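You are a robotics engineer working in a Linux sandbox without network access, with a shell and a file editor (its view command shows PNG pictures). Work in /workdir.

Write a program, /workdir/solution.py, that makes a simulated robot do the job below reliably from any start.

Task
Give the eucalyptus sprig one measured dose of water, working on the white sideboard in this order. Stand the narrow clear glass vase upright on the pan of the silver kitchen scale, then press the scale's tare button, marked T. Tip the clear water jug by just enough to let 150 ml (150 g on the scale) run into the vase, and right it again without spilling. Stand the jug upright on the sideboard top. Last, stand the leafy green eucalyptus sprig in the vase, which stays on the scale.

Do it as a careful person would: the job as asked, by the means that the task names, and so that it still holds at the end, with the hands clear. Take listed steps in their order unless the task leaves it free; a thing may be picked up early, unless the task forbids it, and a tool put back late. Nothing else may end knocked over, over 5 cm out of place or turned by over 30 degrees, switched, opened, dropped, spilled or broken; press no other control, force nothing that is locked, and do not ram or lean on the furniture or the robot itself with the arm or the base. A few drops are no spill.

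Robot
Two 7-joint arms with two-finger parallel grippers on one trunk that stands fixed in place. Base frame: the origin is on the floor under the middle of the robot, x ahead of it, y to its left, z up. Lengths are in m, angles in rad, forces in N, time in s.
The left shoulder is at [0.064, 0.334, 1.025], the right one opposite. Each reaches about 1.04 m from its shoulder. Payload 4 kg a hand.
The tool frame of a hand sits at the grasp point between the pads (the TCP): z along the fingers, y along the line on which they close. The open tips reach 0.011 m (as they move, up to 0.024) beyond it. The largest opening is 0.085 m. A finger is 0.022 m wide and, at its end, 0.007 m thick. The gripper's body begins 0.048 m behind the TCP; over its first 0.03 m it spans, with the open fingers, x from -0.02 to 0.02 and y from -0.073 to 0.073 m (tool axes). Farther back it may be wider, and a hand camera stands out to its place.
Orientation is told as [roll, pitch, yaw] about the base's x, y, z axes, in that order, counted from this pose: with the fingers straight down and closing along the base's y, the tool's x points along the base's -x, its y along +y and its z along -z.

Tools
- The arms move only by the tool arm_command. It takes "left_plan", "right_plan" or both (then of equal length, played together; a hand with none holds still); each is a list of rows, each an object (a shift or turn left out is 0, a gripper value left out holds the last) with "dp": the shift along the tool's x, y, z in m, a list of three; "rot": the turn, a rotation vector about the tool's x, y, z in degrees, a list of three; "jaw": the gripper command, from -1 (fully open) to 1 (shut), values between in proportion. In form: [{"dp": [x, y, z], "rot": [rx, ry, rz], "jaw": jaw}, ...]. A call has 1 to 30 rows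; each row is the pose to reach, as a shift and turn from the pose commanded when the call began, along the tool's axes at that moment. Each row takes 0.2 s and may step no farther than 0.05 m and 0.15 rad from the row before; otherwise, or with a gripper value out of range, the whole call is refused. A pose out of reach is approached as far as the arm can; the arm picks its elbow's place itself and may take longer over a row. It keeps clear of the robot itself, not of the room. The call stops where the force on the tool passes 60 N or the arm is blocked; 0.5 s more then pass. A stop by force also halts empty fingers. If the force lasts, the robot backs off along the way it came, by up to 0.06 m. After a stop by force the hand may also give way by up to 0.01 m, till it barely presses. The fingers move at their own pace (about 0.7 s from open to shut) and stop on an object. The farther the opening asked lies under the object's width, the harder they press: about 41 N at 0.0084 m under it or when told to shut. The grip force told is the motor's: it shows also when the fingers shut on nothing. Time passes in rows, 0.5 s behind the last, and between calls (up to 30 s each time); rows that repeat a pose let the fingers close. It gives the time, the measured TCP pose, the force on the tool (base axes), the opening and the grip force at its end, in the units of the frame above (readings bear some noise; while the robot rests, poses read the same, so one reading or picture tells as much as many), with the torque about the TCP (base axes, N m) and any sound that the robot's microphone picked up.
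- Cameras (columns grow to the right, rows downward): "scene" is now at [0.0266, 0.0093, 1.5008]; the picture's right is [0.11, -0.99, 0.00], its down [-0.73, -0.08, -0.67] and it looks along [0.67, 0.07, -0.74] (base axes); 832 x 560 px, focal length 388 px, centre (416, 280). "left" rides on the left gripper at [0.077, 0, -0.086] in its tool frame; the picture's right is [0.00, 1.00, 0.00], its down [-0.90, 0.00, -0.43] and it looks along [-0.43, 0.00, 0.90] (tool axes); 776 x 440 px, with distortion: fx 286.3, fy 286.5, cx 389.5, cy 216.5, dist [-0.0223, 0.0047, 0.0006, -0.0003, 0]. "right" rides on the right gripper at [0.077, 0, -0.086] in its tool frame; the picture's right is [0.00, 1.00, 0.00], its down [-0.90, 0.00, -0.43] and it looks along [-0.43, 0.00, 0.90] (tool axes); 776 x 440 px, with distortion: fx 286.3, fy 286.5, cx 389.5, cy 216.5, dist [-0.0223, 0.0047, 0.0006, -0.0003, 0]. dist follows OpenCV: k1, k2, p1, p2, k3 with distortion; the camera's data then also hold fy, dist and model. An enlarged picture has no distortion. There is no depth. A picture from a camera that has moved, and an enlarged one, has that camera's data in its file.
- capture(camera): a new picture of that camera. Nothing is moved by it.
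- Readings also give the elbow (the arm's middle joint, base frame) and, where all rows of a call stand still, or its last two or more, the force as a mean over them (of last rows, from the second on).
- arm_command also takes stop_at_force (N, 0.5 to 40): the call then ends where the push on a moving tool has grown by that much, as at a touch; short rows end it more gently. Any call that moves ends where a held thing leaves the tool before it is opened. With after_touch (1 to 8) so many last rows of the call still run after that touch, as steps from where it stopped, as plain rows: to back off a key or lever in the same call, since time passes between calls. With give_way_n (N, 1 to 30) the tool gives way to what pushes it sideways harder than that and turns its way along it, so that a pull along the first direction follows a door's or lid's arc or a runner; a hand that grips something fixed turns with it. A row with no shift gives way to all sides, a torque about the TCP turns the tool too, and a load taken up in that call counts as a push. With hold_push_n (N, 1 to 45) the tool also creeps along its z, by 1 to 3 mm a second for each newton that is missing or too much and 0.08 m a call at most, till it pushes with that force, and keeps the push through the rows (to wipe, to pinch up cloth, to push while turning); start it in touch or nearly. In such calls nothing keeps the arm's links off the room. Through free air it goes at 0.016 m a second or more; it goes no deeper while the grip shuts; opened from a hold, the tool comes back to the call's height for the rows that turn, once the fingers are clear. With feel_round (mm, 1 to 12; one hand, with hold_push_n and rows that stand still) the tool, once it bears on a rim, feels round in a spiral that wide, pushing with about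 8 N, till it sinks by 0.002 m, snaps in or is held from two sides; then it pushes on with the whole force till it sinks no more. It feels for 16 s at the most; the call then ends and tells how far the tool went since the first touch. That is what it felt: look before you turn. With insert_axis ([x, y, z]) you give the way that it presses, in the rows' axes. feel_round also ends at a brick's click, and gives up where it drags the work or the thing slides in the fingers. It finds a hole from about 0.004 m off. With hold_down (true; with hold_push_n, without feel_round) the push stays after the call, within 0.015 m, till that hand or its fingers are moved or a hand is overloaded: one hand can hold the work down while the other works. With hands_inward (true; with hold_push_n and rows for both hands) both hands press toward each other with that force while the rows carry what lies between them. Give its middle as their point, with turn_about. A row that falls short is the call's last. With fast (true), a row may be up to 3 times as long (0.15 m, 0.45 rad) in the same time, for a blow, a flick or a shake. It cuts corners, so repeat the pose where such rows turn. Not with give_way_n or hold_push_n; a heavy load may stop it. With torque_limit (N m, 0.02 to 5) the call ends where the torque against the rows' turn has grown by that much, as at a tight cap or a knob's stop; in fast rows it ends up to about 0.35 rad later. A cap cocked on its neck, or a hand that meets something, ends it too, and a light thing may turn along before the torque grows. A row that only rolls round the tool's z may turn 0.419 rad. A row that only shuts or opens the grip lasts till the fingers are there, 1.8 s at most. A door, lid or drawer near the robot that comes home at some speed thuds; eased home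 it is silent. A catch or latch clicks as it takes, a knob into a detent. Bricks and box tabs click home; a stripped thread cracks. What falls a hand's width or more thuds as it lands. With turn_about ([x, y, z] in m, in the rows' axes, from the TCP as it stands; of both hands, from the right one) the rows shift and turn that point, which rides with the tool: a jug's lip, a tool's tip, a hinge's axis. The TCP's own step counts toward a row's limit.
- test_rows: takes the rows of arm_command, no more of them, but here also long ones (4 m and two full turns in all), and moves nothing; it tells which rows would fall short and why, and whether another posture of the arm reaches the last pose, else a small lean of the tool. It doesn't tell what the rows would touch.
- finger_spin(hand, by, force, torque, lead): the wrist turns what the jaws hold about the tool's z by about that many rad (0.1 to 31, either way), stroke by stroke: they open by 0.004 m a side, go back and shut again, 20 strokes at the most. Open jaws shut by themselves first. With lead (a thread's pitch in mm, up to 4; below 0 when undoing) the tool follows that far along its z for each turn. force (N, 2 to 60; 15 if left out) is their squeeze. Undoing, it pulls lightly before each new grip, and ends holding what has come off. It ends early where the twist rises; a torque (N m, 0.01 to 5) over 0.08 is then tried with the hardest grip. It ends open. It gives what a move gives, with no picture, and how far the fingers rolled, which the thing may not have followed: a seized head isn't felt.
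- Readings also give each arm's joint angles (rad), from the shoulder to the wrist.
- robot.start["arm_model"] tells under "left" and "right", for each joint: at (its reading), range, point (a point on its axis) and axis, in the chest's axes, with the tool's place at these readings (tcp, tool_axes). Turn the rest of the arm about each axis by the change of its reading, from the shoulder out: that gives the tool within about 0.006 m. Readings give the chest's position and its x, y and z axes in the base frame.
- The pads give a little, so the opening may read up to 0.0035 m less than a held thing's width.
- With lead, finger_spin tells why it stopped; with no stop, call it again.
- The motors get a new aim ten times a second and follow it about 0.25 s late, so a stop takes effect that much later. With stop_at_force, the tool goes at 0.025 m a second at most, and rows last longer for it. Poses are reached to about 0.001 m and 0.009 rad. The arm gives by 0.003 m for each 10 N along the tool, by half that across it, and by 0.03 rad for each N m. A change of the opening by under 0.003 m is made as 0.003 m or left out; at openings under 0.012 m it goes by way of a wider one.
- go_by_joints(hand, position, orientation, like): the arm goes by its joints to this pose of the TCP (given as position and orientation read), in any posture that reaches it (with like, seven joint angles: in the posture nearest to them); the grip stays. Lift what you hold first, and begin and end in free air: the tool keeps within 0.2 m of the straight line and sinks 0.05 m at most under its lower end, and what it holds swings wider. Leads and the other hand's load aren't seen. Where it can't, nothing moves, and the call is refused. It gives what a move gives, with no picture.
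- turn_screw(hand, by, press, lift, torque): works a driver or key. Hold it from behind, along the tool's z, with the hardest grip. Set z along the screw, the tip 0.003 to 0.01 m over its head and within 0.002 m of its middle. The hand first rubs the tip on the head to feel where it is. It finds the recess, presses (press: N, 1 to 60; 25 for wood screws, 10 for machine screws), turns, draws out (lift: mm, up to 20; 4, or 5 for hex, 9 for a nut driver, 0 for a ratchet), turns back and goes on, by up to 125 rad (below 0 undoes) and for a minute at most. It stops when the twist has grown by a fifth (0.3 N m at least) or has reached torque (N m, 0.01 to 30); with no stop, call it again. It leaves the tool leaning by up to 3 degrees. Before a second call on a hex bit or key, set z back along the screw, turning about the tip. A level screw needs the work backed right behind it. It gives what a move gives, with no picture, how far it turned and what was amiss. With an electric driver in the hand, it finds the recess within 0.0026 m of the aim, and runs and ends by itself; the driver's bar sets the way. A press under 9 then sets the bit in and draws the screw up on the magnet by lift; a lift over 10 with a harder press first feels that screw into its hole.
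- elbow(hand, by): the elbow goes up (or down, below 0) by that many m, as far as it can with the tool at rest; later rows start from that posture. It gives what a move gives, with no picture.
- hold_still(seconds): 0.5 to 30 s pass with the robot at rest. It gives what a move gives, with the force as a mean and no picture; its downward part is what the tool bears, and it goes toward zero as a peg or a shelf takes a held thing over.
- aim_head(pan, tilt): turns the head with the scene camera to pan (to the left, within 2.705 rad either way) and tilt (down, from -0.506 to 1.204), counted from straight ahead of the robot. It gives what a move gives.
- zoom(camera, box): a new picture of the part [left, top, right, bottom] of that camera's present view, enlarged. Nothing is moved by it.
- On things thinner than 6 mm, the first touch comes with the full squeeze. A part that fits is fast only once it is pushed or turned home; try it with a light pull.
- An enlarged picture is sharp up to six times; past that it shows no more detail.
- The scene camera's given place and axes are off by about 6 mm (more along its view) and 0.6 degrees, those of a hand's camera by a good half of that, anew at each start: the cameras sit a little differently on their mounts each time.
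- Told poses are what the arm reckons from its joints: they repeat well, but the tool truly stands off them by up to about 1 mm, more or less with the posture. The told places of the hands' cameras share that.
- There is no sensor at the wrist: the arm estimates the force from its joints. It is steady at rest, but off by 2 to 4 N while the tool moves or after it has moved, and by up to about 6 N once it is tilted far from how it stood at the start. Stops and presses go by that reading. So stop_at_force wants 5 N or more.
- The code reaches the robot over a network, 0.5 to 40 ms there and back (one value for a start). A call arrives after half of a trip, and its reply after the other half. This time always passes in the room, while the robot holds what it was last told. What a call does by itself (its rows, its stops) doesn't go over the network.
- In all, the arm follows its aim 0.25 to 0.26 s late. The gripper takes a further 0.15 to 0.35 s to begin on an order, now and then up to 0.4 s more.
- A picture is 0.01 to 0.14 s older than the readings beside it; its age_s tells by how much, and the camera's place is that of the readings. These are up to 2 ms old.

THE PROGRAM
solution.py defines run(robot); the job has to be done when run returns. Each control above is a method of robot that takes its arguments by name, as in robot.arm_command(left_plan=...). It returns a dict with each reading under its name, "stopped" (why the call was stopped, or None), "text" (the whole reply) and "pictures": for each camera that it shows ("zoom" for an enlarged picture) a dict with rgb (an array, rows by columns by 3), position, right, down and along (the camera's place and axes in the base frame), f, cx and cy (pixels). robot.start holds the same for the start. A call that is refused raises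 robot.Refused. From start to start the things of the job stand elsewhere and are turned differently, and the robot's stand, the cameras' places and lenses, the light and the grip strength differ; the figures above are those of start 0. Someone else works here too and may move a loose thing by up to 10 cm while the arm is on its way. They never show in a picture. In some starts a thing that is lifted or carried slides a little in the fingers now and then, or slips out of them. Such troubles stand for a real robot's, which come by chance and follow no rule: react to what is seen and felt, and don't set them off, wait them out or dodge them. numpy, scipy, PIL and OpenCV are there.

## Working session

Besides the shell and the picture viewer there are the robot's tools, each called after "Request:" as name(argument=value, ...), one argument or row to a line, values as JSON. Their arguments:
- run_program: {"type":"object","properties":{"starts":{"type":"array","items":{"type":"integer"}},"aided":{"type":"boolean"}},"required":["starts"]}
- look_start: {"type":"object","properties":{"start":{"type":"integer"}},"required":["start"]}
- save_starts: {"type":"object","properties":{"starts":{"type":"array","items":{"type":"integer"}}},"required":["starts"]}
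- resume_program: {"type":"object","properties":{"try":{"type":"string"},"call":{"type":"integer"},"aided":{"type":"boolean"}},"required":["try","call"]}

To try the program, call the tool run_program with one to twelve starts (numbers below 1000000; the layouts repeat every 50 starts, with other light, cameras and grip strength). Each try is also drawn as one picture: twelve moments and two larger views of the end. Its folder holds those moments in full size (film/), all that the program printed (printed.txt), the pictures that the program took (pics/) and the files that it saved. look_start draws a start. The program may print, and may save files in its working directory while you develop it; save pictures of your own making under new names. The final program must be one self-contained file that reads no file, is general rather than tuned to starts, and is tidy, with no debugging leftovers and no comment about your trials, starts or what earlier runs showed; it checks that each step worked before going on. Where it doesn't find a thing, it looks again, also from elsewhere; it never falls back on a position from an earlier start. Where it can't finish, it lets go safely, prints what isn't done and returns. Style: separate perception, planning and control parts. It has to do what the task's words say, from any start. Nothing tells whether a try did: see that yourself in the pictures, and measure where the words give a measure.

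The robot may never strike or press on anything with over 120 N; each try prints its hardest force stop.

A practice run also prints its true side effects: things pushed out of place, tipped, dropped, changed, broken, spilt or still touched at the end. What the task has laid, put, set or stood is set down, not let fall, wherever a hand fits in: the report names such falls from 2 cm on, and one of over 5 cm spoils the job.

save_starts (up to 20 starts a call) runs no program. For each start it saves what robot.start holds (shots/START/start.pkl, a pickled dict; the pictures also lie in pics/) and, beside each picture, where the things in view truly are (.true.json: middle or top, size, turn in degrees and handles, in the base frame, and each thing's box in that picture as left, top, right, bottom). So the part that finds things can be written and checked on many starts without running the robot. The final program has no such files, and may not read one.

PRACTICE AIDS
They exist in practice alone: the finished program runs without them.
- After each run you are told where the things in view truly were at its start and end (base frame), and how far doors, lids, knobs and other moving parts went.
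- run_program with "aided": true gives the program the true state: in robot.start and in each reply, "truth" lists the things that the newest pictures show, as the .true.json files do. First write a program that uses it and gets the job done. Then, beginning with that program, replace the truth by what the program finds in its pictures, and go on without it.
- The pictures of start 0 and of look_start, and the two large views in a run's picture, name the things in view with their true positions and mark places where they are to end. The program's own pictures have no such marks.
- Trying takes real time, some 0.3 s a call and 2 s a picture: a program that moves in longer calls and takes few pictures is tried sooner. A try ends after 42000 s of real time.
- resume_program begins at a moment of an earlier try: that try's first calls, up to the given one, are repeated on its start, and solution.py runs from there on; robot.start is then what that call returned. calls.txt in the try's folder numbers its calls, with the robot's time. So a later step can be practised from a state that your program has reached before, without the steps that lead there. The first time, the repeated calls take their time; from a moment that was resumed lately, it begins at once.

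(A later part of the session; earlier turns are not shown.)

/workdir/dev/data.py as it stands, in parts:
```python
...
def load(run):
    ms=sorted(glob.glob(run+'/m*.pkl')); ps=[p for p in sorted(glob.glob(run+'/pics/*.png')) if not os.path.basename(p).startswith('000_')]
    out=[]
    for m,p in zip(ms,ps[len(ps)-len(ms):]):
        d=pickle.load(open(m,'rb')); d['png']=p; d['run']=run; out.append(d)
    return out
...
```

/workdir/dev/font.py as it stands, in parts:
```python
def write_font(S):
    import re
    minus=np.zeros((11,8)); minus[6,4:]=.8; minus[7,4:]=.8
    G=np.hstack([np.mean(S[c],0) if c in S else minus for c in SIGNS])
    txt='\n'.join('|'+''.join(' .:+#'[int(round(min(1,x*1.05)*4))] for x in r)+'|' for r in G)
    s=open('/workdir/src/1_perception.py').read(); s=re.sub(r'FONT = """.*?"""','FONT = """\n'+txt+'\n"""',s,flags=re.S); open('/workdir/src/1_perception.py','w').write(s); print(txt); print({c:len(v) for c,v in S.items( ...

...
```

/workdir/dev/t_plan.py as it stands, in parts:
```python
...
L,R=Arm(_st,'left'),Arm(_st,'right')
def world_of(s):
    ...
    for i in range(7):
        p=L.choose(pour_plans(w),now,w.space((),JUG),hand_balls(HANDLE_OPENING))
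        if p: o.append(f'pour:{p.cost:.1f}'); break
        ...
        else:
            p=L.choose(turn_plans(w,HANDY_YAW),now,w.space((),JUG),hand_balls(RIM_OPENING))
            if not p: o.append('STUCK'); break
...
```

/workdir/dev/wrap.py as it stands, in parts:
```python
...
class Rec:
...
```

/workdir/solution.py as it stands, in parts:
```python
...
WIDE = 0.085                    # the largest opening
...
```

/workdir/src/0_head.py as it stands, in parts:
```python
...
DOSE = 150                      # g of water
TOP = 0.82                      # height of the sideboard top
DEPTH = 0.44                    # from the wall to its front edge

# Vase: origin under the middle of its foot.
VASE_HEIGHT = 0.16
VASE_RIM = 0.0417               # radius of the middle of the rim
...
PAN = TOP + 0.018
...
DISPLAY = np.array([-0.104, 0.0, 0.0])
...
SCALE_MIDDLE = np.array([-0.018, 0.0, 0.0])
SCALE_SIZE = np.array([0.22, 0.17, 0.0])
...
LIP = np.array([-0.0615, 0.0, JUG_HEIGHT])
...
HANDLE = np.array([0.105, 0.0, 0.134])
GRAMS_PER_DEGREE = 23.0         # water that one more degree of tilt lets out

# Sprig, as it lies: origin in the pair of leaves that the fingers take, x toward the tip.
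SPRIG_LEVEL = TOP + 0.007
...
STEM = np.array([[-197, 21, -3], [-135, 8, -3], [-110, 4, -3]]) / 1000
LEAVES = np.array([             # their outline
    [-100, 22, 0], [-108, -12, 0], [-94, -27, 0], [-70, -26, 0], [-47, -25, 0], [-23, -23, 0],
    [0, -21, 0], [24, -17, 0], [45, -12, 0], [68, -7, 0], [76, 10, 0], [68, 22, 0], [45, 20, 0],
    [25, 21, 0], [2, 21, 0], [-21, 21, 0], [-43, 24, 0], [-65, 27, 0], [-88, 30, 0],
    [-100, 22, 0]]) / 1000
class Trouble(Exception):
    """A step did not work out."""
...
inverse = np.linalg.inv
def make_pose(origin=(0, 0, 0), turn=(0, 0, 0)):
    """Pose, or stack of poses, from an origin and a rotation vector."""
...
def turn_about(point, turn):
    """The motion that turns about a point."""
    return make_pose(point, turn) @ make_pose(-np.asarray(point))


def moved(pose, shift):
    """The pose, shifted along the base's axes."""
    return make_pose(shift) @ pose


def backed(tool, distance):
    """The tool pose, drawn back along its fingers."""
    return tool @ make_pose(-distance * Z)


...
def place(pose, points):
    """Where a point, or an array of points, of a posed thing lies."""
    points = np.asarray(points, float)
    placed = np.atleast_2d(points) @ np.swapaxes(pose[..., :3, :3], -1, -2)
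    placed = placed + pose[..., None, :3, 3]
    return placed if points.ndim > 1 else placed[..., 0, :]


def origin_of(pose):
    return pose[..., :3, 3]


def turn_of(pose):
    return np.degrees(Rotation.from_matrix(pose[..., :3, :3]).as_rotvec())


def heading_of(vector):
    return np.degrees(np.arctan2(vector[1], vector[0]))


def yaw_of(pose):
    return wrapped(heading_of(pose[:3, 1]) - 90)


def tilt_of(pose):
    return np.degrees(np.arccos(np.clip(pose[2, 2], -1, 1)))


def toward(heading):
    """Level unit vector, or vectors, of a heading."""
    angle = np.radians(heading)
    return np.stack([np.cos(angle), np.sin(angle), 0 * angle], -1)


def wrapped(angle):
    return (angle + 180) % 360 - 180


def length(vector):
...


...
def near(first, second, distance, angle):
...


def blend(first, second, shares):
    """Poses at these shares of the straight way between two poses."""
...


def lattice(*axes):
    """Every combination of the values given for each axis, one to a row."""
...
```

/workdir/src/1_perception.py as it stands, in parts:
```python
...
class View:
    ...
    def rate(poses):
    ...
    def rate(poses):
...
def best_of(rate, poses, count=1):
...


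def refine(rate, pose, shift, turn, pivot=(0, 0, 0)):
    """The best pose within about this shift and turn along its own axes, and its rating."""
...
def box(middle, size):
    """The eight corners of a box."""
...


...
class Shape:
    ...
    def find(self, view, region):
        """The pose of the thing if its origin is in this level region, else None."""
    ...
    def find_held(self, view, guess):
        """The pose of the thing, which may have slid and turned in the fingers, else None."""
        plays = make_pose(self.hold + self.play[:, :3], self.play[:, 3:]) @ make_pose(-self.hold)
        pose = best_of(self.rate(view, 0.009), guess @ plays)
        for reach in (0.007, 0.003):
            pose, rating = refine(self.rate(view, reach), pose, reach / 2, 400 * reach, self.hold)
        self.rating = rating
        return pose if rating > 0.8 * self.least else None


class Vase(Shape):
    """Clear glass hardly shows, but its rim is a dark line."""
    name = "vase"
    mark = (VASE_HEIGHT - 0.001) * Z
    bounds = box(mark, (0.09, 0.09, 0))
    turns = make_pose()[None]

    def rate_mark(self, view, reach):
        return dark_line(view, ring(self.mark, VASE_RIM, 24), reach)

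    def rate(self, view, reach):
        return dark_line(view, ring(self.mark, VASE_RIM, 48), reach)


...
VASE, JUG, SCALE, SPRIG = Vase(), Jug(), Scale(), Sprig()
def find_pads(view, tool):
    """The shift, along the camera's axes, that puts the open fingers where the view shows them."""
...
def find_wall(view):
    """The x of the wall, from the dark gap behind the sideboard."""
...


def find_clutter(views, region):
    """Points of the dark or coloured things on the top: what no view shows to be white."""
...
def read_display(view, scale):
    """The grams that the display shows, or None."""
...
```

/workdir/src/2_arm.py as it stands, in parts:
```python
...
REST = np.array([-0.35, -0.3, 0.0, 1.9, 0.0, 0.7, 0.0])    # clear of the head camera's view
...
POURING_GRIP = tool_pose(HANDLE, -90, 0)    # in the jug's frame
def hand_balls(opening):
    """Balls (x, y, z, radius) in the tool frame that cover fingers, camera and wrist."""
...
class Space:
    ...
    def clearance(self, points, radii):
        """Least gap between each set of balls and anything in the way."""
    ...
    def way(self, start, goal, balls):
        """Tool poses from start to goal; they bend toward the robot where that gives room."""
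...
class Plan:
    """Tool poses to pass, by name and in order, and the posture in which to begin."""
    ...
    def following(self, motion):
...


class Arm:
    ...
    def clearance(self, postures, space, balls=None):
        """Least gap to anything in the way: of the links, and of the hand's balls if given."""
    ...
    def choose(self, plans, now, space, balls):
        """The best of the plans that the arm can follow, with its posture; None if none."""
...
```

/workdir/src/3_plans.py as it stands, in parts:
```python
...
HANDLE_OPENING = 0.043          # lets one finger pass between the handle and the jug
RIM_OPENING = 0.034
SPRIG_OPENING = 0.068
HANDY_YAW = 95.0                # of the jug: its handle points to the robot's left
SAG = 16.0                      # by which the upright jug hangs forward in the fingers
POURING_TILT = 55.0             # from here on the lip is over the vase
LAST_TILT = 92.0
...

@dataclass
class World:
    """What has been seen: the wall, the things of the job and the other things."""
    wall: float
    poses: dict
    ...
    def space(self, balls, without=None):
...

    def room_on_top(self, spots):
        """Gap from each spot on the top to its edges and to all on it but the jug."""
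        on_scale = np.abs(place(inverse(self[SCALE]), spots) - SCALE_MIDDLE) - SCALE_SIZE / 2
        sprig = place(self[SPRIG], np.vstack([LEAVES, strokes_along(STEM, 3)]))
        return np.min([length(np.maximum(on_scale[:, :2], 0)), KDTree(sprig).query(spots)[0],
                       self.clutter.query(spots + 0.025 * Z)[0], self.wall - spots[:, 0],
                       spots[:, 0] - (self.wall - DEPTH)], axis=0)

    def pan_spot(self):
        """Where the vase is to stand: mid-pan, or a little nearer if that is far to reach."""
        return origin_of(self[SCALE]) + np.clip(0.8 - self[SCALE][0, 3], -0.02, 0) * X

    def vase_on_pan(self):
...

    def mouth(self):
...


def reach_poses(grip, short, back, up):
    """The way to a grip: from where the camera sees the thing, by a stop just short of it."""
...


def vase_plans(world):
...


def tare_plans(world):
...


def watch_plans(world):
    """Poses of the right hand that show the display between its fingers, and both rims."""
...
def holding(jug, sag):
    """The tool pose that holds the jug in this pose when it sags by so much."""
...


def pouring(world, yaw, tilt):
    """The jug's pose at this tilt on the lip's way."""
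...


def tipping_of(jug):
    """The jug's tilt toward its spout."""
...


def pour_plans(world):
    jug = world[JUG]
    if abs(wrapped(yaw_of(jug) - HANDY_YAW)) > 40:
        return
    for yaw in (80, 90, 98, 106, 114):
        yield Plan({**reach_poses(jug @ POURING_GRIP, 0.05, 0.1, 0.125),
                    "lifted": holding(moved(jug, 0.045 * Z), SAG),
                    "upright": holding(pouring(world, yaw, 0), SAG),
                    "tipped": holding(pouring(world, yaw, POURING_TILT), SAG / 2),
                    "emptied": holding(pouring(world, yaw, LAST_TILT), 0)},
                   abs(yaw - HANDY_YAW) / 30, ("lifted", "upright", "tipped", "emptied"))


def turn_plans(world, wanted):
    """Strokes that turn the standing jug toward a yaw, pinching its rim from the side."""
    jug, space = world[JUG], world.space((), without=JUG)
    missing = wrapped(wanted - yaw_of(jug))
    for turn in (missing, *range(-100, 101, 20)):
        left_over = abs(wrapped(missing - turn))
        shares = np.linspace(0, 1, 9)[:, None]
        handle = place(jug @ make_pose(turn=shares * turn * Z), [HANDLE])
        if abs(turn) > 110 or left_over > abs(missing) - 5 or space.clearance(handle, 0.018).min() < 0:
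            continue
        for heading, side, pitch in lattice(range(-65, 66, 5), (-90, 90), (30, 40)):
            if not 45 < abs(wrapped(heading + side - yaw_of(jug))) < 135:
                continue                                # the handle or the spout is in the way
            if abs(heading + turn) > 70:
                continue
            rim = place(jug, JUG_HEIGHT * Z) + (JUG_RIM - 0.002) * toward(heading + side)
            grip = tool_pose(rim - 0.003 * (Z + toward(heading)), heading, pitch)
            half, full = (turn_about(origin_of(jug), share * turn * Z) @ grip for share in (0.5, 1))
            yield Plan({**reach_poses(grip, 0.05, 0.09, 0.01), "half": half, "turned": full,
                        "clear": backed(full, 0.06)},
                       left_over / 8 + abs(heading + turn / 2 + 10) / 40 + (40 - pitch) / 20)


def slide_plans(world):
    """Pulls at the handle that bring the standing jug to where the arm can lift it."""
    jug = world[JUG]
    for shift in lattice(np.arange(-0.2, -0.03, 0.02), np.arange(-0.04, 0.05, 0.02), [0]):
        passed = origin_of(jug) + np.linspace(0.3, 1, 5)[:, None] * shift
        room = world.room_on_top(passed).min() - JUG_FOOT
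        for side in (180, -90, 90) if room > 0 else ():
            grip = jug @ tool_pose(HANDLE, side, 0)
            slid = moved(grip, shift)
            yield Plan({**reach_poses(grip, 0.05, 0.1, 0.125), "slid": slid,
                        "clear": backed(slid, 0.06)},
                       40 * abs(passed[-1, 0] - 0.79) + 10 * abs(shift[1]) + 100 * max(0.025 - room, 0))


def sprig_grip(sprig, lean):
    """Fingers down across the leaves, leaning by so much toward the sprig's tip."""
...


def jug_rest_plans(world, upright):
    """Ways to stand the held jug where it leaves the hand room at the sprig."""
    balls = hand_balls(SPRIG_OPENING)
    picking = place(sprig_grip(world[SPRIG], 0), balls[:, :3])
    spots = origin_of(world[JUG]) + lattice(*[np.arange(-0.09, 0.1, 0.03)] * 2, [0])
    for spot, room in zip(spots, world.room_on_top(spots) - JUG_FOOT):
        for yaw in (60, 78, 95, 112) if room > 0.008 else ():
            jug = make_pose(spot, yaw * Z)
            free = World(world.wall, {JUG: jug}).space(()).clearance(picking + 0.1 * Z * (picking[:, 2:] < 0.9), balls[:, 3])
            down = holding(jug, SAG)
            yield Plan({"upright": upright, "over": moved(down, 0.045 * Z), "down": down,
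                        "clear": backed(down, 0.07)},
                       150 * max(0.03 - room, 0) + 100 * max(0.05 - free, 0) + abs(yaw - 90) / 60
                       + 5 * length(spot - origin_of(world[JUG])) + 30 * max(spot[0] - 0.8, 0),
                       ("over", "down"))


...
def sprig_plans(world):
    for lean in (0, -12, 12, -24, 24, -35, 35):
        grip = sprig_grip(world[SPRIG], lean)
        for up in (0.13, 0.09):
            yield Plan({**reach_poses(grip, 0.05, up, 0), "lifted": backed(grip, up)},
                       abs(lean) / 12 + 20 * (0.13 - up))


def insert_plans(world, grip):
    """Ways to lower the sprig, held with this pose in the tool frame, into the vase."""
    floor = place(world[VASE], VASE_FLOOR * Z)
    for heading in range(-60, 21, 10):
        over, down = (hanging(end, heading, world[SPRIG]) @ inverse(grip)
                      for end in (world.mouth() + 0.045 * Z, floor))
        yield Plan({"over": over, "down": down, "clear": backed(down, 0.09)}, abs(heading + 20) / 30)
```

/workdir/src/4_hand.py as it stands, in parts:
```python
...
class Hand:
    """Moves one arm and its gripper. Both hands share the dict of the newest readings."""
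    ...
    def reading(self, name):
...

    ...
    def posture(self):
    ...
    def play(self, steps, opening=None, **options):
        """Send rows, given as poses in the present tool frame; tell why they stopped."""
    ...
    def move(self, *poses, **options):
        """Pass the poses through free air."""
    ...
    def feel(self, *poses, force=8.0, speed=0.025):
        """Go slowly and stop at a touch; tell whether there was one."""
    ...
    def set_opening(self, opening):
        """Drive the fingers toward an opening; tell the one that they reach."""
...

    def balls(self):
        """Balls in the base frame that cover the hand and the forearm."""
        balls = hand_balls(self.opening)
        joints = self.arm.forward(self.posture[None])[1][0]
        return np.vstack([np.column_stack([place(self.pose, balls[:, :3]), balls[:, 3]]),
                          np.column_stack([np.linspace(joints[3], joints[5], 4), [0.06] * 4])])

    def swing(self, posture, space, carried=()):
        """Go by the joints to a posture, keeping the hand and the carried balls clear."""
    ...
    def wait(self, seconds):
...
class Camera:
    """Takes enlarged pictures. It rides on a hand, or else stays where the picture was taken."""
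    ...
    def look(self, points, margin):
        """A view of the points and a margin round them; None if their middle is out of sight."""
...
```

```bash
cd /workdir; python3 - <<'EOF'
s=open('src/3_plans.py').read()
s=s.replace('''        """Where the vase is to stand: mid-pan, or a little nearer if that is far to reach."""
        return origin_of(self[SCALE]) + np.clip(0.8 - self[SCALE][0, 3], -0.02, 0) * X''','''        """Where the vase is to stand: from mid-pan a little toward the arm that pours."""
        return origin_of(self[SCALE]) + (-0.013, 0.008, 0)''')
a=s.index("def pour_plans"); b=s.index("def turn_plans")
s=s[:a]+'''def handle_poses(grip):
    """The way to a level grip of the handle, beginning where the camera looks down on the rim."""
    poses = reach_poses(grip, 0.045, 0.09, 0.125)
    return {**poses, "hover": poses["hover"] @ make_pose(turn=-15 * Y)}


def pour_plans(world, jug):
    if abs(wrapped(yaw_of(jug) - HANDY_YAW)) > 42:
        return
    for yaw in (85, 95, 105, 115):
        yield Plan({**handle_poses(jug @ POURING_GRIP),
                    "lifted": holding(moved(jug, 0.045 * Z), SAG),
                    "upright": holding(pouring(world, yaw, 0), SAG),
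                    "tipped": holding(pouring(world, yaw, 68), SAG / 3),
                    "emptied": holding(pouring(world, yaw, LAST_TILT), 0)},
                   abs(yaw - HANDY_YAW) / 30, ("lifted", "upright", "tipped"))


'''+s[b:]
s=s.replace('Plan({**reach_poses(grip, 0.05, 0.1, 0.125), "slid": slid,\n                        "clear"','Plan({**handle_poses(grip), "slid": slid, "clear"')
open('src/3_plans.py','w').write(s)
s=open('dev/t_plan.py').read()
s=s.replace("pour_plans(w)","pour_plans(w,w[JUG])").replace("p=L.choose(turn_plans(w,HANDY_YAW)","""spot=np.minimum(origin_of(w[JUG]),(.8,9,9)); cs={y:L.choose(pour_plans(w,make_pose(spot,y*Z)),now,w.space((),JUG),hand_balls(HANDLE_OPENING)) for y in (70,85,100,115)}
            want=min(cs,key=lambda y:(cs[y].cost if cs[y] else 99)+abs(wrapped(y-yaw_of(w[JUG])))/60)
            p=L.choose(turn_plans(w,want)""")
open('dev/t_plan.py','w').write(s)
EOF
timeout 500 python3 dev/t_plan.py 2 5 10 16 6 1 25 28; cat > /tmp/a.py <<'EOF'
import sys; sys.argv=sys.argv[:1]
exec(open('/workdir/dev/t_plan.py').read())
w=world_of(6); w.poses[VASE]=make_pose(w.pan_spot()); w.poses[JUG]=make_pose((.8,.14,TOP),95*Z); print(w[SPRIG][:3,3])
for lean in (12,18,24):
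    g=sprig_grip(w[SPRIG],lean); print(lean,length(origin_of(backed(g,.31))-L.shoulder)); o=[]
    for n in range(1,4):
        ps=[replace(p,poses=dict(list(p.poses.items())[:n])) for p in insert_plans(w,inverse(g)@w[SPRIG])]
        p=L.choose(ps,REST,w.space(()),hand_balls(SPRIG_OPENING)); o.append('-' if p is None else f'{p.cost:.1f} {p.posture.round(2)}')
    print(o,[w.space(()).clearance(place(p['down'],hand_balls(SPRIG_OPENING)[:,:3]),hand_balls(SPRIG_OPENING)[:,3]).round(3) for p in ps][3])
EOF
python3 /tmp/a.py
```

```text
2 jug [0.71 0.19] 177 vase:1.3 tare:0.9 watch:0.8 turn115 pour:1.6 rest:1.0 [0.74 0.19] 78 sprig:3.3 lean0 insert:1.2 2s
5 jug [0.69 0.21] -9 vase:1.2 tare:0.9 watch:0.8 turn70 pour:1.2 rest:1.2 [0.72 0.24] 78 sprig:3.0 lean0 insert:1.3 3s
10 jug [0.76 0.06] -55 vase:1.8 tare:1.0 watch:0.7 turn45 turn70 pour:4.0 rest:0.9 [0.73 0.06] 95 sprig:2.9 lean0 insert:0.9 4s
16 jug [0.73 0.15] -101 vase:2.3 tare:1.0 watch:0.6 turn159 turn115 pour:3.1 rest:0.8 [0.73 0.15] 112 sprig:3.7 lean12 insert:1.0 4s
6 jug [0.92 0.14] 86 vase:1.3 tare:1.1 watch:0.6 slide[0.8  0.14] pour:2.1 rest:0.6 [0.8  0.14] 95 sprig:4.4 lean24 insert:NONE 2s
1 jug [0.84 0.2 ] -80 vase:1.2 tare:0.9 watch:0.7 turn20 turn85 pour:1.3 rest:1.0 [0.81 0.2 ] 95 sprig:2.9 lean0 insert:1.2 4s
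25 jug [0.86 0.21] -34 vase:2.4 tare:1.0 watch:0.7 turn66 pour:3.6 rest:1.1 [0.8  0.21] 95 sprig:2.9 lean0 insert:1.2 3s
28 jug [0.88 0.09] -137 vase:1.1 tare:1.0 watch:0.7 slide[0.8  0.09] turn115 pour:4.2 rest:2.9 [0.77 0.06] 60 sprig:3.1 lean0 insert:1.2 3s
[0.86168534 0.43544456 0.827     ]
12 0.7467453537729254
['0.6 [ 0.52  0.74  0.11  1.36 -0.19 -0.74 -0.02]', '2.4 [ 0.65  0.84  0.01  1.16 -0.87 -0.9   0.67]', '2.5 [ 0.65  0.84  0.01  1.16 -0.87 -0.9   0.67]'] -0.001
18 0.7127826165841598
['0.7 [ 0.43  0.81 -0.06  1.36 -0.17 -0.92  0.09]', '2.4 [ 0.59  0.84  0.07  1.29 -0.51 -0.94  0.29]', '3.4 [ 0.59  0.84  0.07  1.29 -0.51 -0.94  0.29]'] 0.0
24 0.6793820128119449
['0.7 [ 0.43  0.88 -0.08  1.33 -0.15 -1.07  0.08]', '3.8 [ 0.52  0.91 -0.06  1.26 -0.42 -1.1   0.32]', '-'] 0.002
```

```bash
cd /workdir; python3 - <<'EOF'
s=open('src/3_plans.py').read()
s=s.replace("(0, -12, 12, -24, 24, -35, 35)","(0, -10, 10, -18, 18, -26, 26, -35, 35)")
s=s.replace('''        yield Plan({"over": over, "down": down, "clear": backed(down, 0.09)}, abs(heading + 20) / 30)''','''        yield Plan({"over": over, "down": down, "clear": moved(down, -0.1 * toward(heading))},
                   abs(heading + 20) / 30)''')
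s=s.replace('''def turn_plans(''','''def tilt_step(missing, flow):
    """How much farther to tip the jug, so that the flow dies down as the dose is reached."""
    above_lip = (max(flow, 0) / SPOUT_FLOW) ** (2 / 3)
    return float(np.clip((min(missing + 10, 36) - above_lip) / GRAMS_PER_DEGREE, -4, 1.5))


def turn_plans(''')
open('src/3_plans.py','w').write(s)
s=open('src/0_head.py').read()
s=s.replace("tilt lets out\n","tilt lets out\nSPOUT_FLOW = 0.0365             # g/s for each (g of water above the lip) ** 1.5\n")
open('src/0_head.py','w').write(s)
s=open('src/1_perception.py').read()
a=s.index("        pose = best_of(self.rate(view, 0.009)"); b=s.index("class Vase")
s=s[:a]+'''        for starts in (guess[None], guess @ plays):
            pose = best_of(self.rate(view, 0.009), starts)
            for reach in (0.007, 0.003):
                pose, rating = refine(self.rate(view, reach), pose, reach / 2, 400 * reach, self.hold)
            if rating > 0.52:
                break
        self.rating = rating
        return pose if rating > 0.8 * self.least else None


'''+s[b:]
open('src/1_perception.py','w').write(s)
EOF
cat > src/5_job.py <<'EOF'
class Sight:
    """Keeps the world up to date with the head's camera and those of the hands."""

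    def __init__(self, robot, left, right):
        robot.aim_head(pan=0.05, tilt=0.68)
        self.head = Camera(robot, "scene", robot.capture(camera="scene")["pictures"]["scene"])
        self.left, self.right = left.camera, right.camera
        self.world = World(NEAREST_THING, {})

    def cameras(self, first):
        return dict.fromkeys([first, self.head, self.right, self.left])

    def survey(self):
        """Find everything anew. The arms must be at rest, with the fingers open."""
        world = self.world
        for camera in (self.left, self.right):
            tool, camera.correction = camera.hand.pose, np.zeros(3)
            view = camera.look(place(tool, box(-0.008 * Z, (0.022, 0.1, 0.04))), 0.012)
            camera.correction = find_pads(view, tool)
        overview = self.head.look(box(AHEAD + 0.05 * Z, (0.3, 1.0, 0.1)), 0)
        world.wall = find_wall(overview)
        offsets = []
        for shape, camera in ((SCALE, self.right), (VASE, self.right), (JUG, self.left),
                              (SPRIG, self.left)):
            world.poses[shape] = self.search(shape, overview)
            rough = self.glance(shape, self.head, 0.04)
            self.locate(shape, camera)
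            if rough is not None:
                offsets.append(place(world[shape], shape.mark) - place(rough, shape.mark))
        self.head.correction += np.mean(offsets, 0) @ self.head.pose[:3, :3]
        top = box((world.wall - DEPTH / 2) * X + TOP * Z, (DEPTH - 0.02, 1.4, 0))
        views = [camera.look(place(camera.pose, [0.6 * Z]), 1) for camera in self.cameras(self.head)]
        points = find_clutter(views, top)
        known = np.vstack([place(world[SPRIG], LEAVES), origin_of(world[VASE]),
                           origin_of(world[JUG]), place(world[SCALE], DISPLAY)])
        world.clutter = KDTree(points[KDTree(known[:, :2]).query(points[:, :2])[0] > 0.075])

    def search(self, shape, overview):
        """Look for a thing all over the top; failing that, part by part and from elsewhere."""
        middle = (self.world.wall - DEPTH / 2 - 0.03) * X + shape.level * Z
        found = shape.find(overview, box(middle, (DEPTH, 1.3, 0)))
        for camera, y in itertools.product(self.cameras(self.head), (0.0, 0.35, -0.35)):
            if found is not None:
                return found
            part = box(middle + y * Y, (DEPTH, 0.5, 0))
            view = camera.look(part + shape.mark[2] * Z, 0.05)
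            found = view and shape.find(view, part)
        raise Trouble(f"the {shape.name} is nowhere to be seen")

    def glance(self, shape, camera, reach):
        """The thing's pose if this camera sees it within reach of where it was, else None."""
        pose = self.world[shape]
        sight_line = origin_of(camera.pose) - place(pose, shape.mark)
        if sight_line[2] < 0.2 * length(sight_line):
            return None
        view = camera.look(place(pose, shape.bounds), reach)
        middle = origin_of(pose) * (X + Y) + shape.level * Z
        if shape is not SCALE and self.world.gap_to_scale(middle[None])[0] == 0:
            middle += (PAN - TOP) * Z
        return view and shape.find(view, box(middle, 2 * reach * (X + Y)))

    def locate(self, shape, camera):
        """Find a thing again; if it is not where it was, go on till two looks agree."""
        for _ in range(6):
            looks = (self.glance(shape, eye, reach)
                     for eye, reach in itertools.product(self.cameras(camera), (0.03, 0.14)))
            found = next((pose for pose in looks if pose is not None), None)
            if found is None:
                break
            before, self.world.poses[shape] = self.world[shape], found
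            if near(before, found, 0.003, 3):
                return
        raise Trouble(f"the {shape.name} is not to be seen where it was")

    def unmoved(self, shape, camera):
        """Whether some camera shows the thing still where it was."""
        looks = (self.glance(shape, eye, 0.02) for eye in self.cameras(camera))
        return any(pose is not None and near(pose, self.world[shape], 0.01, 7) for pose in looks)

    def check_grip(self, hand):
        """See how the hand's load sits in its fingers now."""
        shape, guess = hand.load, hand.pose @ hand.grip
        for camera in (self.right, self.head):
            view = camera.look(place(guess, shape.bounds), 0.05)
            found = view and shape.find_held(view, guess)
            if found is not None:
                hand.grip = inverse(hand.pose) @ found
                return found
        raise Trouble(f"the {shape.name} is not to be seen in the hand")

    def weight(self):
        """The grams on the scale's display, or None."""
        for camera in (self.right, self.head):
            scale = self.world[SCALE]
            view = camera.look(place(scale, SCALE.bounds), 0.02)
            grams = view and read_display(view, scale)
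            if grams is not None:
                return grams
        return None


# ======================================================================================
# The job
# ======================================================================================

LIFT = 0.04                     # takes a thing's foot over the scale
STOP_TIME = 0.7                 # s for which the water runs on after the last reading
CLOSE_ENOUGH = 3                # g


class Job:
    def __init__(self, robot):
        self.robot, self.readings = robot, dict(robot.start)
        self.left, self.right = (Hand(robot, side, self.readings) for side in ("left", "right"))
        self.sight = Sight(robot, self.left, self.right)
        self.world = self.sight.world
        self.pour_yaw = None

    # ---- Moves that the steps share

    def space(self, hand, without=None):
        other = self.right if hand is self.left else self.left
        return self.world.space(other.balls(), without or hand.load)

    def best(self, hand, plans, opening, touched=None):
        return hand.arm.choose(plans, hand.posture, self.space(hand, touched), hand_balls(opening))

    def choose(self, hand, plans, opening, touched=None):
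        plan = self.best(hand, plans, opening, touched)
        if plan is None:
            raise Trouble(f"the {hand.side} arm cannot get at its work")
        return plan

    def park(self, hand):
        hand.swing(REST, self.space(hand))
        hand.set_opening(WIDE)

    def look_round(self):
        self.park(self.left)
        self.park(self.right)
        self.sight.survey()

    def approach(self, hand, shape, plans, opening):
        """Bring the fingers up to a thing, following it if it is moved; tell the plan."""
        hand.set_opening(opening)
        for _ in range(5):
            plan, assumed = self.choose(hand, plans(), opening, shape), self.world[shape]
            hand.swing(plan.posture, self.space(hand))
            self.sight.locate(shape, hand.camera)
            if near(assumed, self.world[shape], 0.015, 5):
                plan = plan.following(self.world[shape] @ inverse(assumed))
                hand.move(plan["before"], speed=0.1)
                if self.sight.unmoved(shape, hand.camera):
                    return plan
                hand.move(plan["hover"], speed=0.1)
                self.sight.locate(shape, hand.camera)
        raise Trouble(f"the {shape.name} does not stay in one place")

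    def take(self, hand, shape, plans, opening, widths):
        """Grip a thing, and check that the fingers stop between the two widths."""
        plan = self.approach(hand, shape, plans, opening)
        if hand.feel(plan["grip"], force=10) and not near(hand.pose, plan["grip"], 0.004, 2):
            raise Trouble(f"the fingers met something on their way round the {shape.name}")
        if shape is SPRIG:
            hand.pinch_lightly(*widths)
        else:
            hand.set_opening(0)
        if not widths[0] < hand.opening < widths[1]:
            raise Trouble(f"the fingers missed the {shape.name}")
        hand.load, hand.grip = shape, inverse(hand.pose) @ self.world[shape]
        return plan

    def release(self, hand, opening, *away):
        self.world.poses[hand.load], hand.load = hand.pose @ hand.grip, None
        hand.set_opening(opening)
        hand.move(*away, speed=0.08)

    def carry(self, hand, pose):
        """Take the hand's load to a pose, round whatever stands in the way."""
        balls = np.vstack([hand_balls(hand.opening), hand.load_balls()])
        hand.move(*self.space(hand).way(hand.pose, pose @ inverse(hand.grip), balls),
                  speed=0.08, turn_speed=15)

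    def watch(self):
        """Hold the right hand's camera where it sees the display and the vase's mouth."""
        self.right.set_opening(WIDE)
        plan = self.choose(self.right, watch_plans(self.world), WIDE)
        self.right.swing(plan.posture, self.space(self.right))
        self.check_vase()

    def check_vase(self):
        self.sight.locate(SCALE, self.right.camera)
        self.sight.locate(VASE, self.right.camera)
        if not self.world.vase_on_pan():
            raise Trouble("the vase does not stand on the pan")

    def steady_weight(self):
        """The display's reading once it has settled."""
        last = None
        for _ in range(8):
            self.right.wait(0.8)
            grams = self.sight.weight()
            if None not in (grams, last) and abs(grams - last) <= 1:
                return (grams + last) / 2
            last = grams
        raise Trouble("the display cannot be read")

    # ---- The vase and the tare

    def stand_vase(self):
        hand = self.right
        if self.world.vase_on_pan():
            return
        plan = self.take(hand, VASE, lambda: vase_plans(self.world), WIDE, (0.06, 0.08))
        hand.move(moved(hand.pose, LIFT * Z), speed=0.06)
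        if not self.sight.unmoved(SCALE, self.sight.head):
            self.sight.locate(SCALE, self.sight.head)
        vase = plan["down"] @ hand.grip
        vase = make_pose(self.world.pan_spot(), yaw_of(vase) * Z)
        self.carry(hand, moved(vase, (TOP + LIFT - PAN) * Z))
        if not hand.feel(moved(vase @ inverse(hand.grip), -0.01 * Z), force=6, speed=0.012):
            raise Trouble("the vase found no footing")
        self.release(hand, WIDE, backed(hand.pose, 0.07), moved(backed(hand.pose, 0.13), 0.05 * Z))
        self.check_vase()

    def tare(self):
        hand = self.right
        for force in (7, 12, 22, 40):
            plan = self.approach(hand, SCALE, lambda: tare_plans(self.world), 0)
            hand.feel(moved(plan["press"], -(0.006 + 0.0004 * force) * Z), force=force, speed=0.01)
            hand.move(plan["before"], plan["hover"], speed=0.1)
            if abs(self.steady_weight()) <= 1.5:
                return
        raise Trouble("the display does not go to zero")

    # ---- The jug

    def ready_jug(self):
        """Turn the jug, and slide it nearer if need be, till the arm can lift it and pour."""
        hand, world = self.left, self.world

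        def pour_cost(jug):
            plan = self.best(hand, pour_plans(world, jug), HANDLE_OPENING, JUG)
            return plan.cost if plan else np.inf

        for _ in range(7):
            self.sight.locate(JUG, hand.camera)
            spot = np.minimum(origin_of(world[JUG]), (LIFTING_X, np.inf, np.inf))
            costs = {yaw: pour_cost(make_pose(spot, yaw * Z))
                     + abs(wrapped(yaw - yaw_of(world[JUG]))) / 60 for yaw in (70, 85, 100, 115)}
            wanted = min(costs, key=costs.get)
            if pour_cost(world[JUG]) < costs[wanted] + 1.5:
                return
            if (world[JUG][0, 3] > LIFTING_X + 0.035
                    and self.best(hand, slide_plans(world), HANDLE_OPENING, JUG)):
                self.slide_jug()
            else:
                self.turn_jug(wanted)
        raise Trouble("the jug does not get to where it can be lifted")

    def turn_jug(self, yaw):
        hand = self.left
        plan = self.take(hand, JUG, lambda: turn_plans(self.world, yaw), RIM_OPENING, (0.002, 0.016))
        hand.move(*moved(np.array([plan["grip"], plan["half"], plan["turned"]]), 0.002 * Z),
                  speed=0.05, turn_speed=20)
        self.release(hand, RIM_OPENING, backed(hand.pose, 0.09))

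    def slide_jug(self):
        hand = self.left
        plan = self.take(hand, JUG, lambda: slide_plans(self.world), HANDLE_OPENING, (0.011, 0.026))
        hand.move(*moved(np.array([plan["grip"], plan["slid"]]), 0.002 * Z), speed=0.05)
        poses = handle_poses(hand.pose)
        self.release(hand, HANDLE_OPENING, poses["before"], poses["hover"])

    def lift_jug(self):
        hand, world = self.left, self.world
        plan = self.take(hand, JUG, lambda: pour_plans(world, world[JUG]), HANDLE_OPENING,
                         (0.011, 0.021))
        self.pour_yaw = yaw_of(plan["upright"] @ inverse(holding(np.eye(4), SAG)))
        hand.move(holding(moved(world[JUG], 0.012 * Z), 0.6 * SAG), plan["lifted"],
                  speed=0.03, turn_speed=10)
        hand.grip = inverse(holding(np.eye(4), SAG))
        self.sight.check_grip(hand)
        hand.move(moved(world[JUG], 0.055 * Z) @ inverse(hand.grip), speed=0.05, turn_speed=10)

    def tip_to(self, tilt):
        """Bring the jug to this tilt, with its lip where it belongs."""
        hand = self.left
        self.sight.check_grip(hand)
        hand.move(pouring(self.world, self.pour_yaw, tilt) @ inverse(hand.grip),
                  speed=0.06, turn_speed=12)

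    def tip_by(self, angle, shift=(0, 0, 0)):
        """Turn the jug about its lip at once."""
        hand = self.left
        jug = hand.pose @ hand.grip
        goal = moved(jug @ turn_about(LIP, -angle * Y), shift) @ inverse(hand.grip)
        rows = int(abs(angle) / 3.5) + 1
        if hand.play(inverse(hand.pose) @ blend(hand.pose, goal, np.arange(1, rows + 1) / rows)):
            raise Trouble("the hand was stopped while pouring")

    def let_water_run(self):
        """Tip the jug by what the display shows, and tip it back just before the dose is full."""
        hand, history = self.left, []
        for _ in range(120):
            grams = self.sight.weight()
            if grams is None:
                break
            history.append((self.readings["time"], grams))
            (then, earlier), (now, _) = history[-2:][0], history[-1]
            flow = (grams - earlier) / max(now - then, 0.1)
            if DOSE - grams <= max(flow, 0) * STOP_TIME:
                break
            step = tilt_step(DOSE - grams, flow)
            if flow > 1 and DOSE - grams < 20 and step > -0.5:
                hand.wait(0.5)
                continue
            jug = self.sight.check_grip(hand)
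            if tipping_of(jug) > LAST_TILT + 5:
                raise Trouble("the jug is empty")
            astray = (place(pouring(self.world, self.pour_yaw, tipping_of(jug)), LIP)
                      - place(jug, LIP))
            self.tip_by(step, np.clip(astray, -0.01, 0.01) * (length(astray) > 0.004))
        self.tip_by(-6)

    def pour(self):
        self.watch()
        if self.steady_weight() >= DOSE - CLOSE_ENOUGH:
            return
        self.lift_jug()
        self.check_vase()
        self.carry(self.left, pouring(self.world, self.pour_yaw, 0))
        for tilt in (22, 38, 48, POURING_TILT):
            self.tip_to(tilt)
        for _ in range(5):
            self.let_water_run()
            grams = self.steady_weight()
            if grams >= DOSE - CLOSE_ENOUGH:
                print(f"The scale shows {grams:.0f} g of water.")
                return
        raise Trouble("the dose does not get full")

    def stand_jug(self):
        hand, world = self.left, self.world
        if hand.load is not JUG:
            return
        for tilt in (POURING_TILT - 5, 35, 18, 0):
            if tipping_of(hand.pose @ hand.grip) > tilt + 5:
                self.tip_to(tilt)
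        self.sight.check_grip(hand)
        plan = self.choose(hand, jug_rest_plans(world, hand.pose), HANDLE_OPENING)
        jug = plan["down"] @ inverse(holding(np.eye(4), SAG))
        self.carry(hand, moved(jug, 0.05 * Z))
        self.sight.check_grip(hand)
        hand.move(moved(jug, 0.015 * Z) @ inverse(hand.grip), speed=0.04, turn_speed=10)
        if not hand.feel(moved(jug, -0.02 * Z) @ inverse(hand.grip), force=6, speed=0.012):
            raise Trouble("the jug found no footing")
        level = moved(jug @ POURING_GRIP, origin_of(hand.pose) - place(jug, HANDLE))
        poses = handle_poses(level)
        hand.move(blend(hand.pose, level, [0.7])[0], turn_speed=10)
        hand.grip = inverse(hand.pose) @ jug
        self.release(hand, HANDLE_OPENING, level, poses["before"], poses["hover"])
        self.sight.locate(JUG, hand.camera)

    # ---- The sprig

    def stand_sprig(self):
        hand, world = self.left, self.world
        self.watch()
        water = self.steady_weight()
        plan = self.take(hand, SPRIG, lambda: sprig_plans(world), SPRIG_OPENING, (0.03, 0.052))
        hand.move(plan["lifted"], speed=0.08)
        plan = self.choose(hand, insert_plans(world, hand.grip), SPRIG_OPENING)
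        hand.swing(plan.posture, self.space(hand), hand.load_balls())
        over, down = plan["over"] @ hand.grip, plan["down"] @ hand.grip
        self.sight.check_grip(hand)
        hand.move(over @ inverse(hand.grip), speed=0.05)
        self.sight.check_grip(hand)
        hand.feel(down @ inverse(hand.grip), force=7)
        self.release(hand, WIDE, moved(hand.pose, origin_of(plan["clear"]) - origin_of(plan["down"])))
        print(water, self.steady_weight())


def run(robot):
    job = Job(robot)
    job.look_round()
    job.stand_vase()
    job.tare()
    job.park(job.right)
    job.ready_jug()
    job.pour()
    job.stand_jug()
    job.stand_sprig()
    job.park(job.left)
    job.park(job.right)
EOF
python3 - <<'EOF'
s=open('/workdir/src/4_hand.py').read()
s=s.replace('''    def balls(self):''','''    def pinch_lightly(self, least, most):
        """Close in small steps from the larger opening, and stop at the first squeeze."""
        for opening in np.arange(most - 0.003, least - 0.004, -0.0031):
            self.set_opening(opening)
            if self.reading("gripper_force") > 12:
                return

    def load_balls(self):
        """Balls in the tool frame that cover the load."""
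        balls = BULK[self.load]
        return np.column_stack([place(self.grip, balls[:, :3]), balls[:, 3]])

    def balls(self):''')
open('/workdir/src/4_hand.py','w').write(s)
s=open('/workdir/src/3_plans.py').read()
s=s.replace('''

@dataclass
class World:''','''LIFTING_X = 0.8                 # farther out than this the filled jug is heavy for the arm
BULK = {                        # balls (x, y, z, radius) that stand for a carried thing
    VASE: lattice([0], [0], (0.05, 0.09, 0.13), [0.045]),
    JUG: lattice([0], [0], (0.06, 0.11, 0.16), [0.062]),
    SPRIG: lattice(np.arange(-0.19, 0.08, 0.04), [0.01], [0], [0.025])}


@dataclass
class World:''')
s=s.replace('''    def room_on_top(self, spots):
        """Gap from each spot on the top to its edges and to all on it but the jug."""
        on_scale = np.abs(place(inverse(self[SCALE]), spots) - SCALE_MIDDLE) - SCALE_SIZE / 2
''','''    def gap_to_scale(self, spots):
        beyond = np.abs(place(inverse(self[SCALE]), spots) - SCALE_MIDDLE) - SCALE_SIZE / 2
        return length(np.maximum(beyond[:, :2], 0))

    def room_on_top(self, spots):
        """Gap from each spot on the top to its edges and to all on it but the jug."""
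''').replace("np.min([length(np.maximum(on_scale[:, :2], 0)),","np.min([self.gap_to_scale(spots),").replace("passed[-1, 0] - 0.79","passed[-1, 0] - LIFTING_X + 0.01").replace("spot[0] - 0.8,","spot[0] - LIFTING_X,")
open('/workdir/src/3_plans.py','w').write(s)
s=open('/workdir/src/0_head.py').read()
s=s.replace("to its front edge\n","to its front edge\nAHEAD = np.array([0.78, 0.03, TOP])     # where the head looks first\nNEAREST_THING = 0.56            # x that the hands stay short of till the top has been seen\n")
open('/workdir/src/0_head.py','w').write(s)
EOF
cat > dev/trace.py <<'EOF'
# ---- dev only
_run=run
def _f(p): return 'None' if p is None else f"{(origin_of(p)*1000).round().astype(int).tolist()} y{heading_of(p[:3,0]):.0f} t{tilt_of(p):.1f}"
def run(robot):
    robot=Rec(robot); W=lambda t:(robot.log.write(t+'\n'),robot.log.flush())
    def wrap(cls,name,before=None,after=None):
        f=getattr(cls,name)
        def g(self,*a,**k):
            if before: before(self,*a,**k)
            try: r=f(self,*a,**k)
            except Exception as e:
                W(f'!! {name}: {e!r}'); raise
            if after: after(r,self,*a,**k)
            return r
        setattr(cls,name,g)
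    tag=lambda t:setattr(robot,'tag',t)
    for n in ('look_round stand_vase tare ready_jug turn_jug slide_jug lift_jug let_water_run pour stand_jug stand_sprig watch let_go').split():
        if hasattr(Job,n): wrap(Job,n,(lambda n:lambda s,*a,**k:W(f'## {n} call {robot.n}'))(n))
    wrap(Sight,'glance',lambda s,sh,c,r:tag(sh.name),lambda r,s,sh,c,re:W(f'  > glance {sh.name} {c.name} {re} {_f(r)} r={getattr(sh,"rating",0):.2f}'))
    def cg(r,s,h):
        x=f' lip-mouth {((place(r,LIP)-s.world.mouth())*1000).round()} tip {tipping_of(r):.1f} inhand {(place(POURING_GRIP@h.grip,HANDLE)*1000-HANDLE*1000).round()} {turn_of(POURING_GRIP@h.grip).round(1)}' if h.load is JUG else f' end-mouth {((place(r,STEM[0])-s.world.mouth())*1000).round()} inhand {(origin_of(h.grip)*1000).round()} {(place(h.grip,STEM[0])*1000).round()}' if h.load is SPRIG else f' inhand {(origin_of(h.grip)*1000).round()}'
        W(f'  > held {h.load.name} {_f(r)} r={getattr(h.load,"rating",0):.2f}'+x)
    wrap(Sight,'check_grip',lambda s,h:tag('held'),cg)
    wrap(Sight,'weight',lambda s:tag('weight'),lambda r,s:W(f'  > weight {r} t={robot.st["time"]}'))
    wrap(Sight,'survey',lambda s,*a:tag('survey'),lambda r,s,*a:W(f'  > survey wall {s.world.wall:.3f} '+' '.join(str((c.correction*1000).round(1)) for c in (s.head,s.left,s.right))))
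    wrap(Job,'best',None,lambda r,s,*a,**k:W(f'  > plan {r and (list(r.poses)[-2:],round(float(r.cost),1),r.posture.round(2).tolist())}'))
    wrap(Job,'tip_by',lambda s,a,sh=0:W(f'  > tip_by {a:.2f} {np.round(sh,3)}'))
    _run(robot)
EOF
cat > dev/build.sh <<'EOF'
cd /workdir; if [ "$1" = final ]; then cat src/[0-9]*.py | grep -v "self.rating = rating" > solution.py; else cat src/[0-9]*.py dev/wrap.py dev/trace.py > solution.py; fi; python3 -c "import runpy; runpy.run_path('solution.py')"; wc -l solution.py
EOF
sh dev/build.sh
```

```text
1561 solution.py
```

Request:
run_program(
  starts=[21],
  aided=true,
)

```text
start 21: the program crashed; ended at 168 s after 215 calls; force stops 0; side effects: jug tipped; jug is still touched; picture: runs/015_start21/film.png
truly, at the start (base frame, m): glass vase middle [0.69, -0.246, 0.9], turned 26.0 degrees; kitchen scale pan top [0.728, 0.028, 0.838], turned -90.0 degrees; kitchen scale tare button middle [0.624, -0.027, 0.839], slid to -0.0 (shut 0.0, open 0.002); water jug middle [0.768, 0.238, 0.925], turned 68.0 degrees; sideboard top top [0.762, -0.15, 0.82], turned -90.0 degrees; eucalyptus sprig middle [0.674, 0.42, 0.828], turned -174.0 degrees
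truly, at the end (base frame, m): glass vase middle [0.718, 0.034, 0.918], turned 26.0 degrees; kitchen scale pan top [0.728, 0.028, 0.838], turned -90.0 degrees; kitchen scale tare button middle [0.624, -0.027, 0.839], slid to -0.0 (shut 0.0, open 0.002); water jug middle [0.697, 0.174, 1.066], turned 101.0 degrees; sideboard top top [0.762, -0.15, 0.82], turned -90.0 degrees; eucalyptus sprig middle [0.674, 0.42, 0.828], turned -174.0 degrees; kitchen scale middle [0.71, 0.028, 0.829], turned -90.0 degrees; glue bottle middle [0.86, -0.142, 0.907], turned -100.0 degrees; press wheel middle [0.75, -0.505, 1.114], turned to 0.0 degrees (shut 0.0, open 2400.0)
truly, parts that move: kitchen scale tare button slides from 0 (shut) to 2 (open) mm: -0 at the start, -0 to 1.6 on the way, -0 at the end; press wheel turns from 0 (shut) to 2400 (open) degrees: 0 at the start, 0 to 0 on the way, 0 at the end; press platen slides from 0 (shut) to 60 (open) mm: 0 at the start, 0 to 0 on the way, 0 at the end; top sideboard drawer slides from 0 (shut) to 328 (open) mm: 0 at the start, 0 to 0 on the way, 0 at the end; dial turns from 0 (shut) to 355 (open) degrees: 0 at the start, 0 to 0 on the way, 0 at the end
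Traceback (most recent call last):
  File "solution.py", line 1561, in run
    _run(robot)
    ~~~~^^^^^^^
  File "solution.py", line 1496, in run
    job.pour()
    ~~~~~~~~^^
  File "solution.py", line 1543, in g
    try: r=f(self,*a,**k)
           ~^^^^^^^^^^^^^
  File "solution.py", line 1442, in pour
    grams = self.steady_weight()
  File "solution.py", line 1311, in steady_weight
    raise Trouble("the display cannot be read")
<run_path>.Trouble: the display cannot be read
```

```bash
cd /workdir && ls && wc -l src/*.py dev/*.py && grep -n -E '^(##|>)' runs/015_start21/log.txt | tail -80
```

```text
dev
pics
runs
shots
solution.py
src
start0
  178 src/0_head.py
  344 src/1_perception.py
  215 src/2_arm.py
  216 src/3_plans.py
  152 src/4_hand.py
  395 src/5_job.py
  101 dev/base.py
   25 dev/collect.py
   58 dev/data.py
   11 dev/font.py
   25 dev/ik.py
   14 dev/mont.py
   25 dev/rect.py
   20 dev/t1.py
   19 dev/t_find.py
   38 dev/t_plan.py
   28 dev/trace.py
   33 dev/wrap.py
 1897 total
4:## look_round call 2
48:## stand_vase call 26
97:## tare call 49
135:## ready_jug call 67
143:## pour call 68
144:## watch call 68
166:## lift_jug call 78
213:## let_water_run call 100
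368:## let_water_run call 167
```

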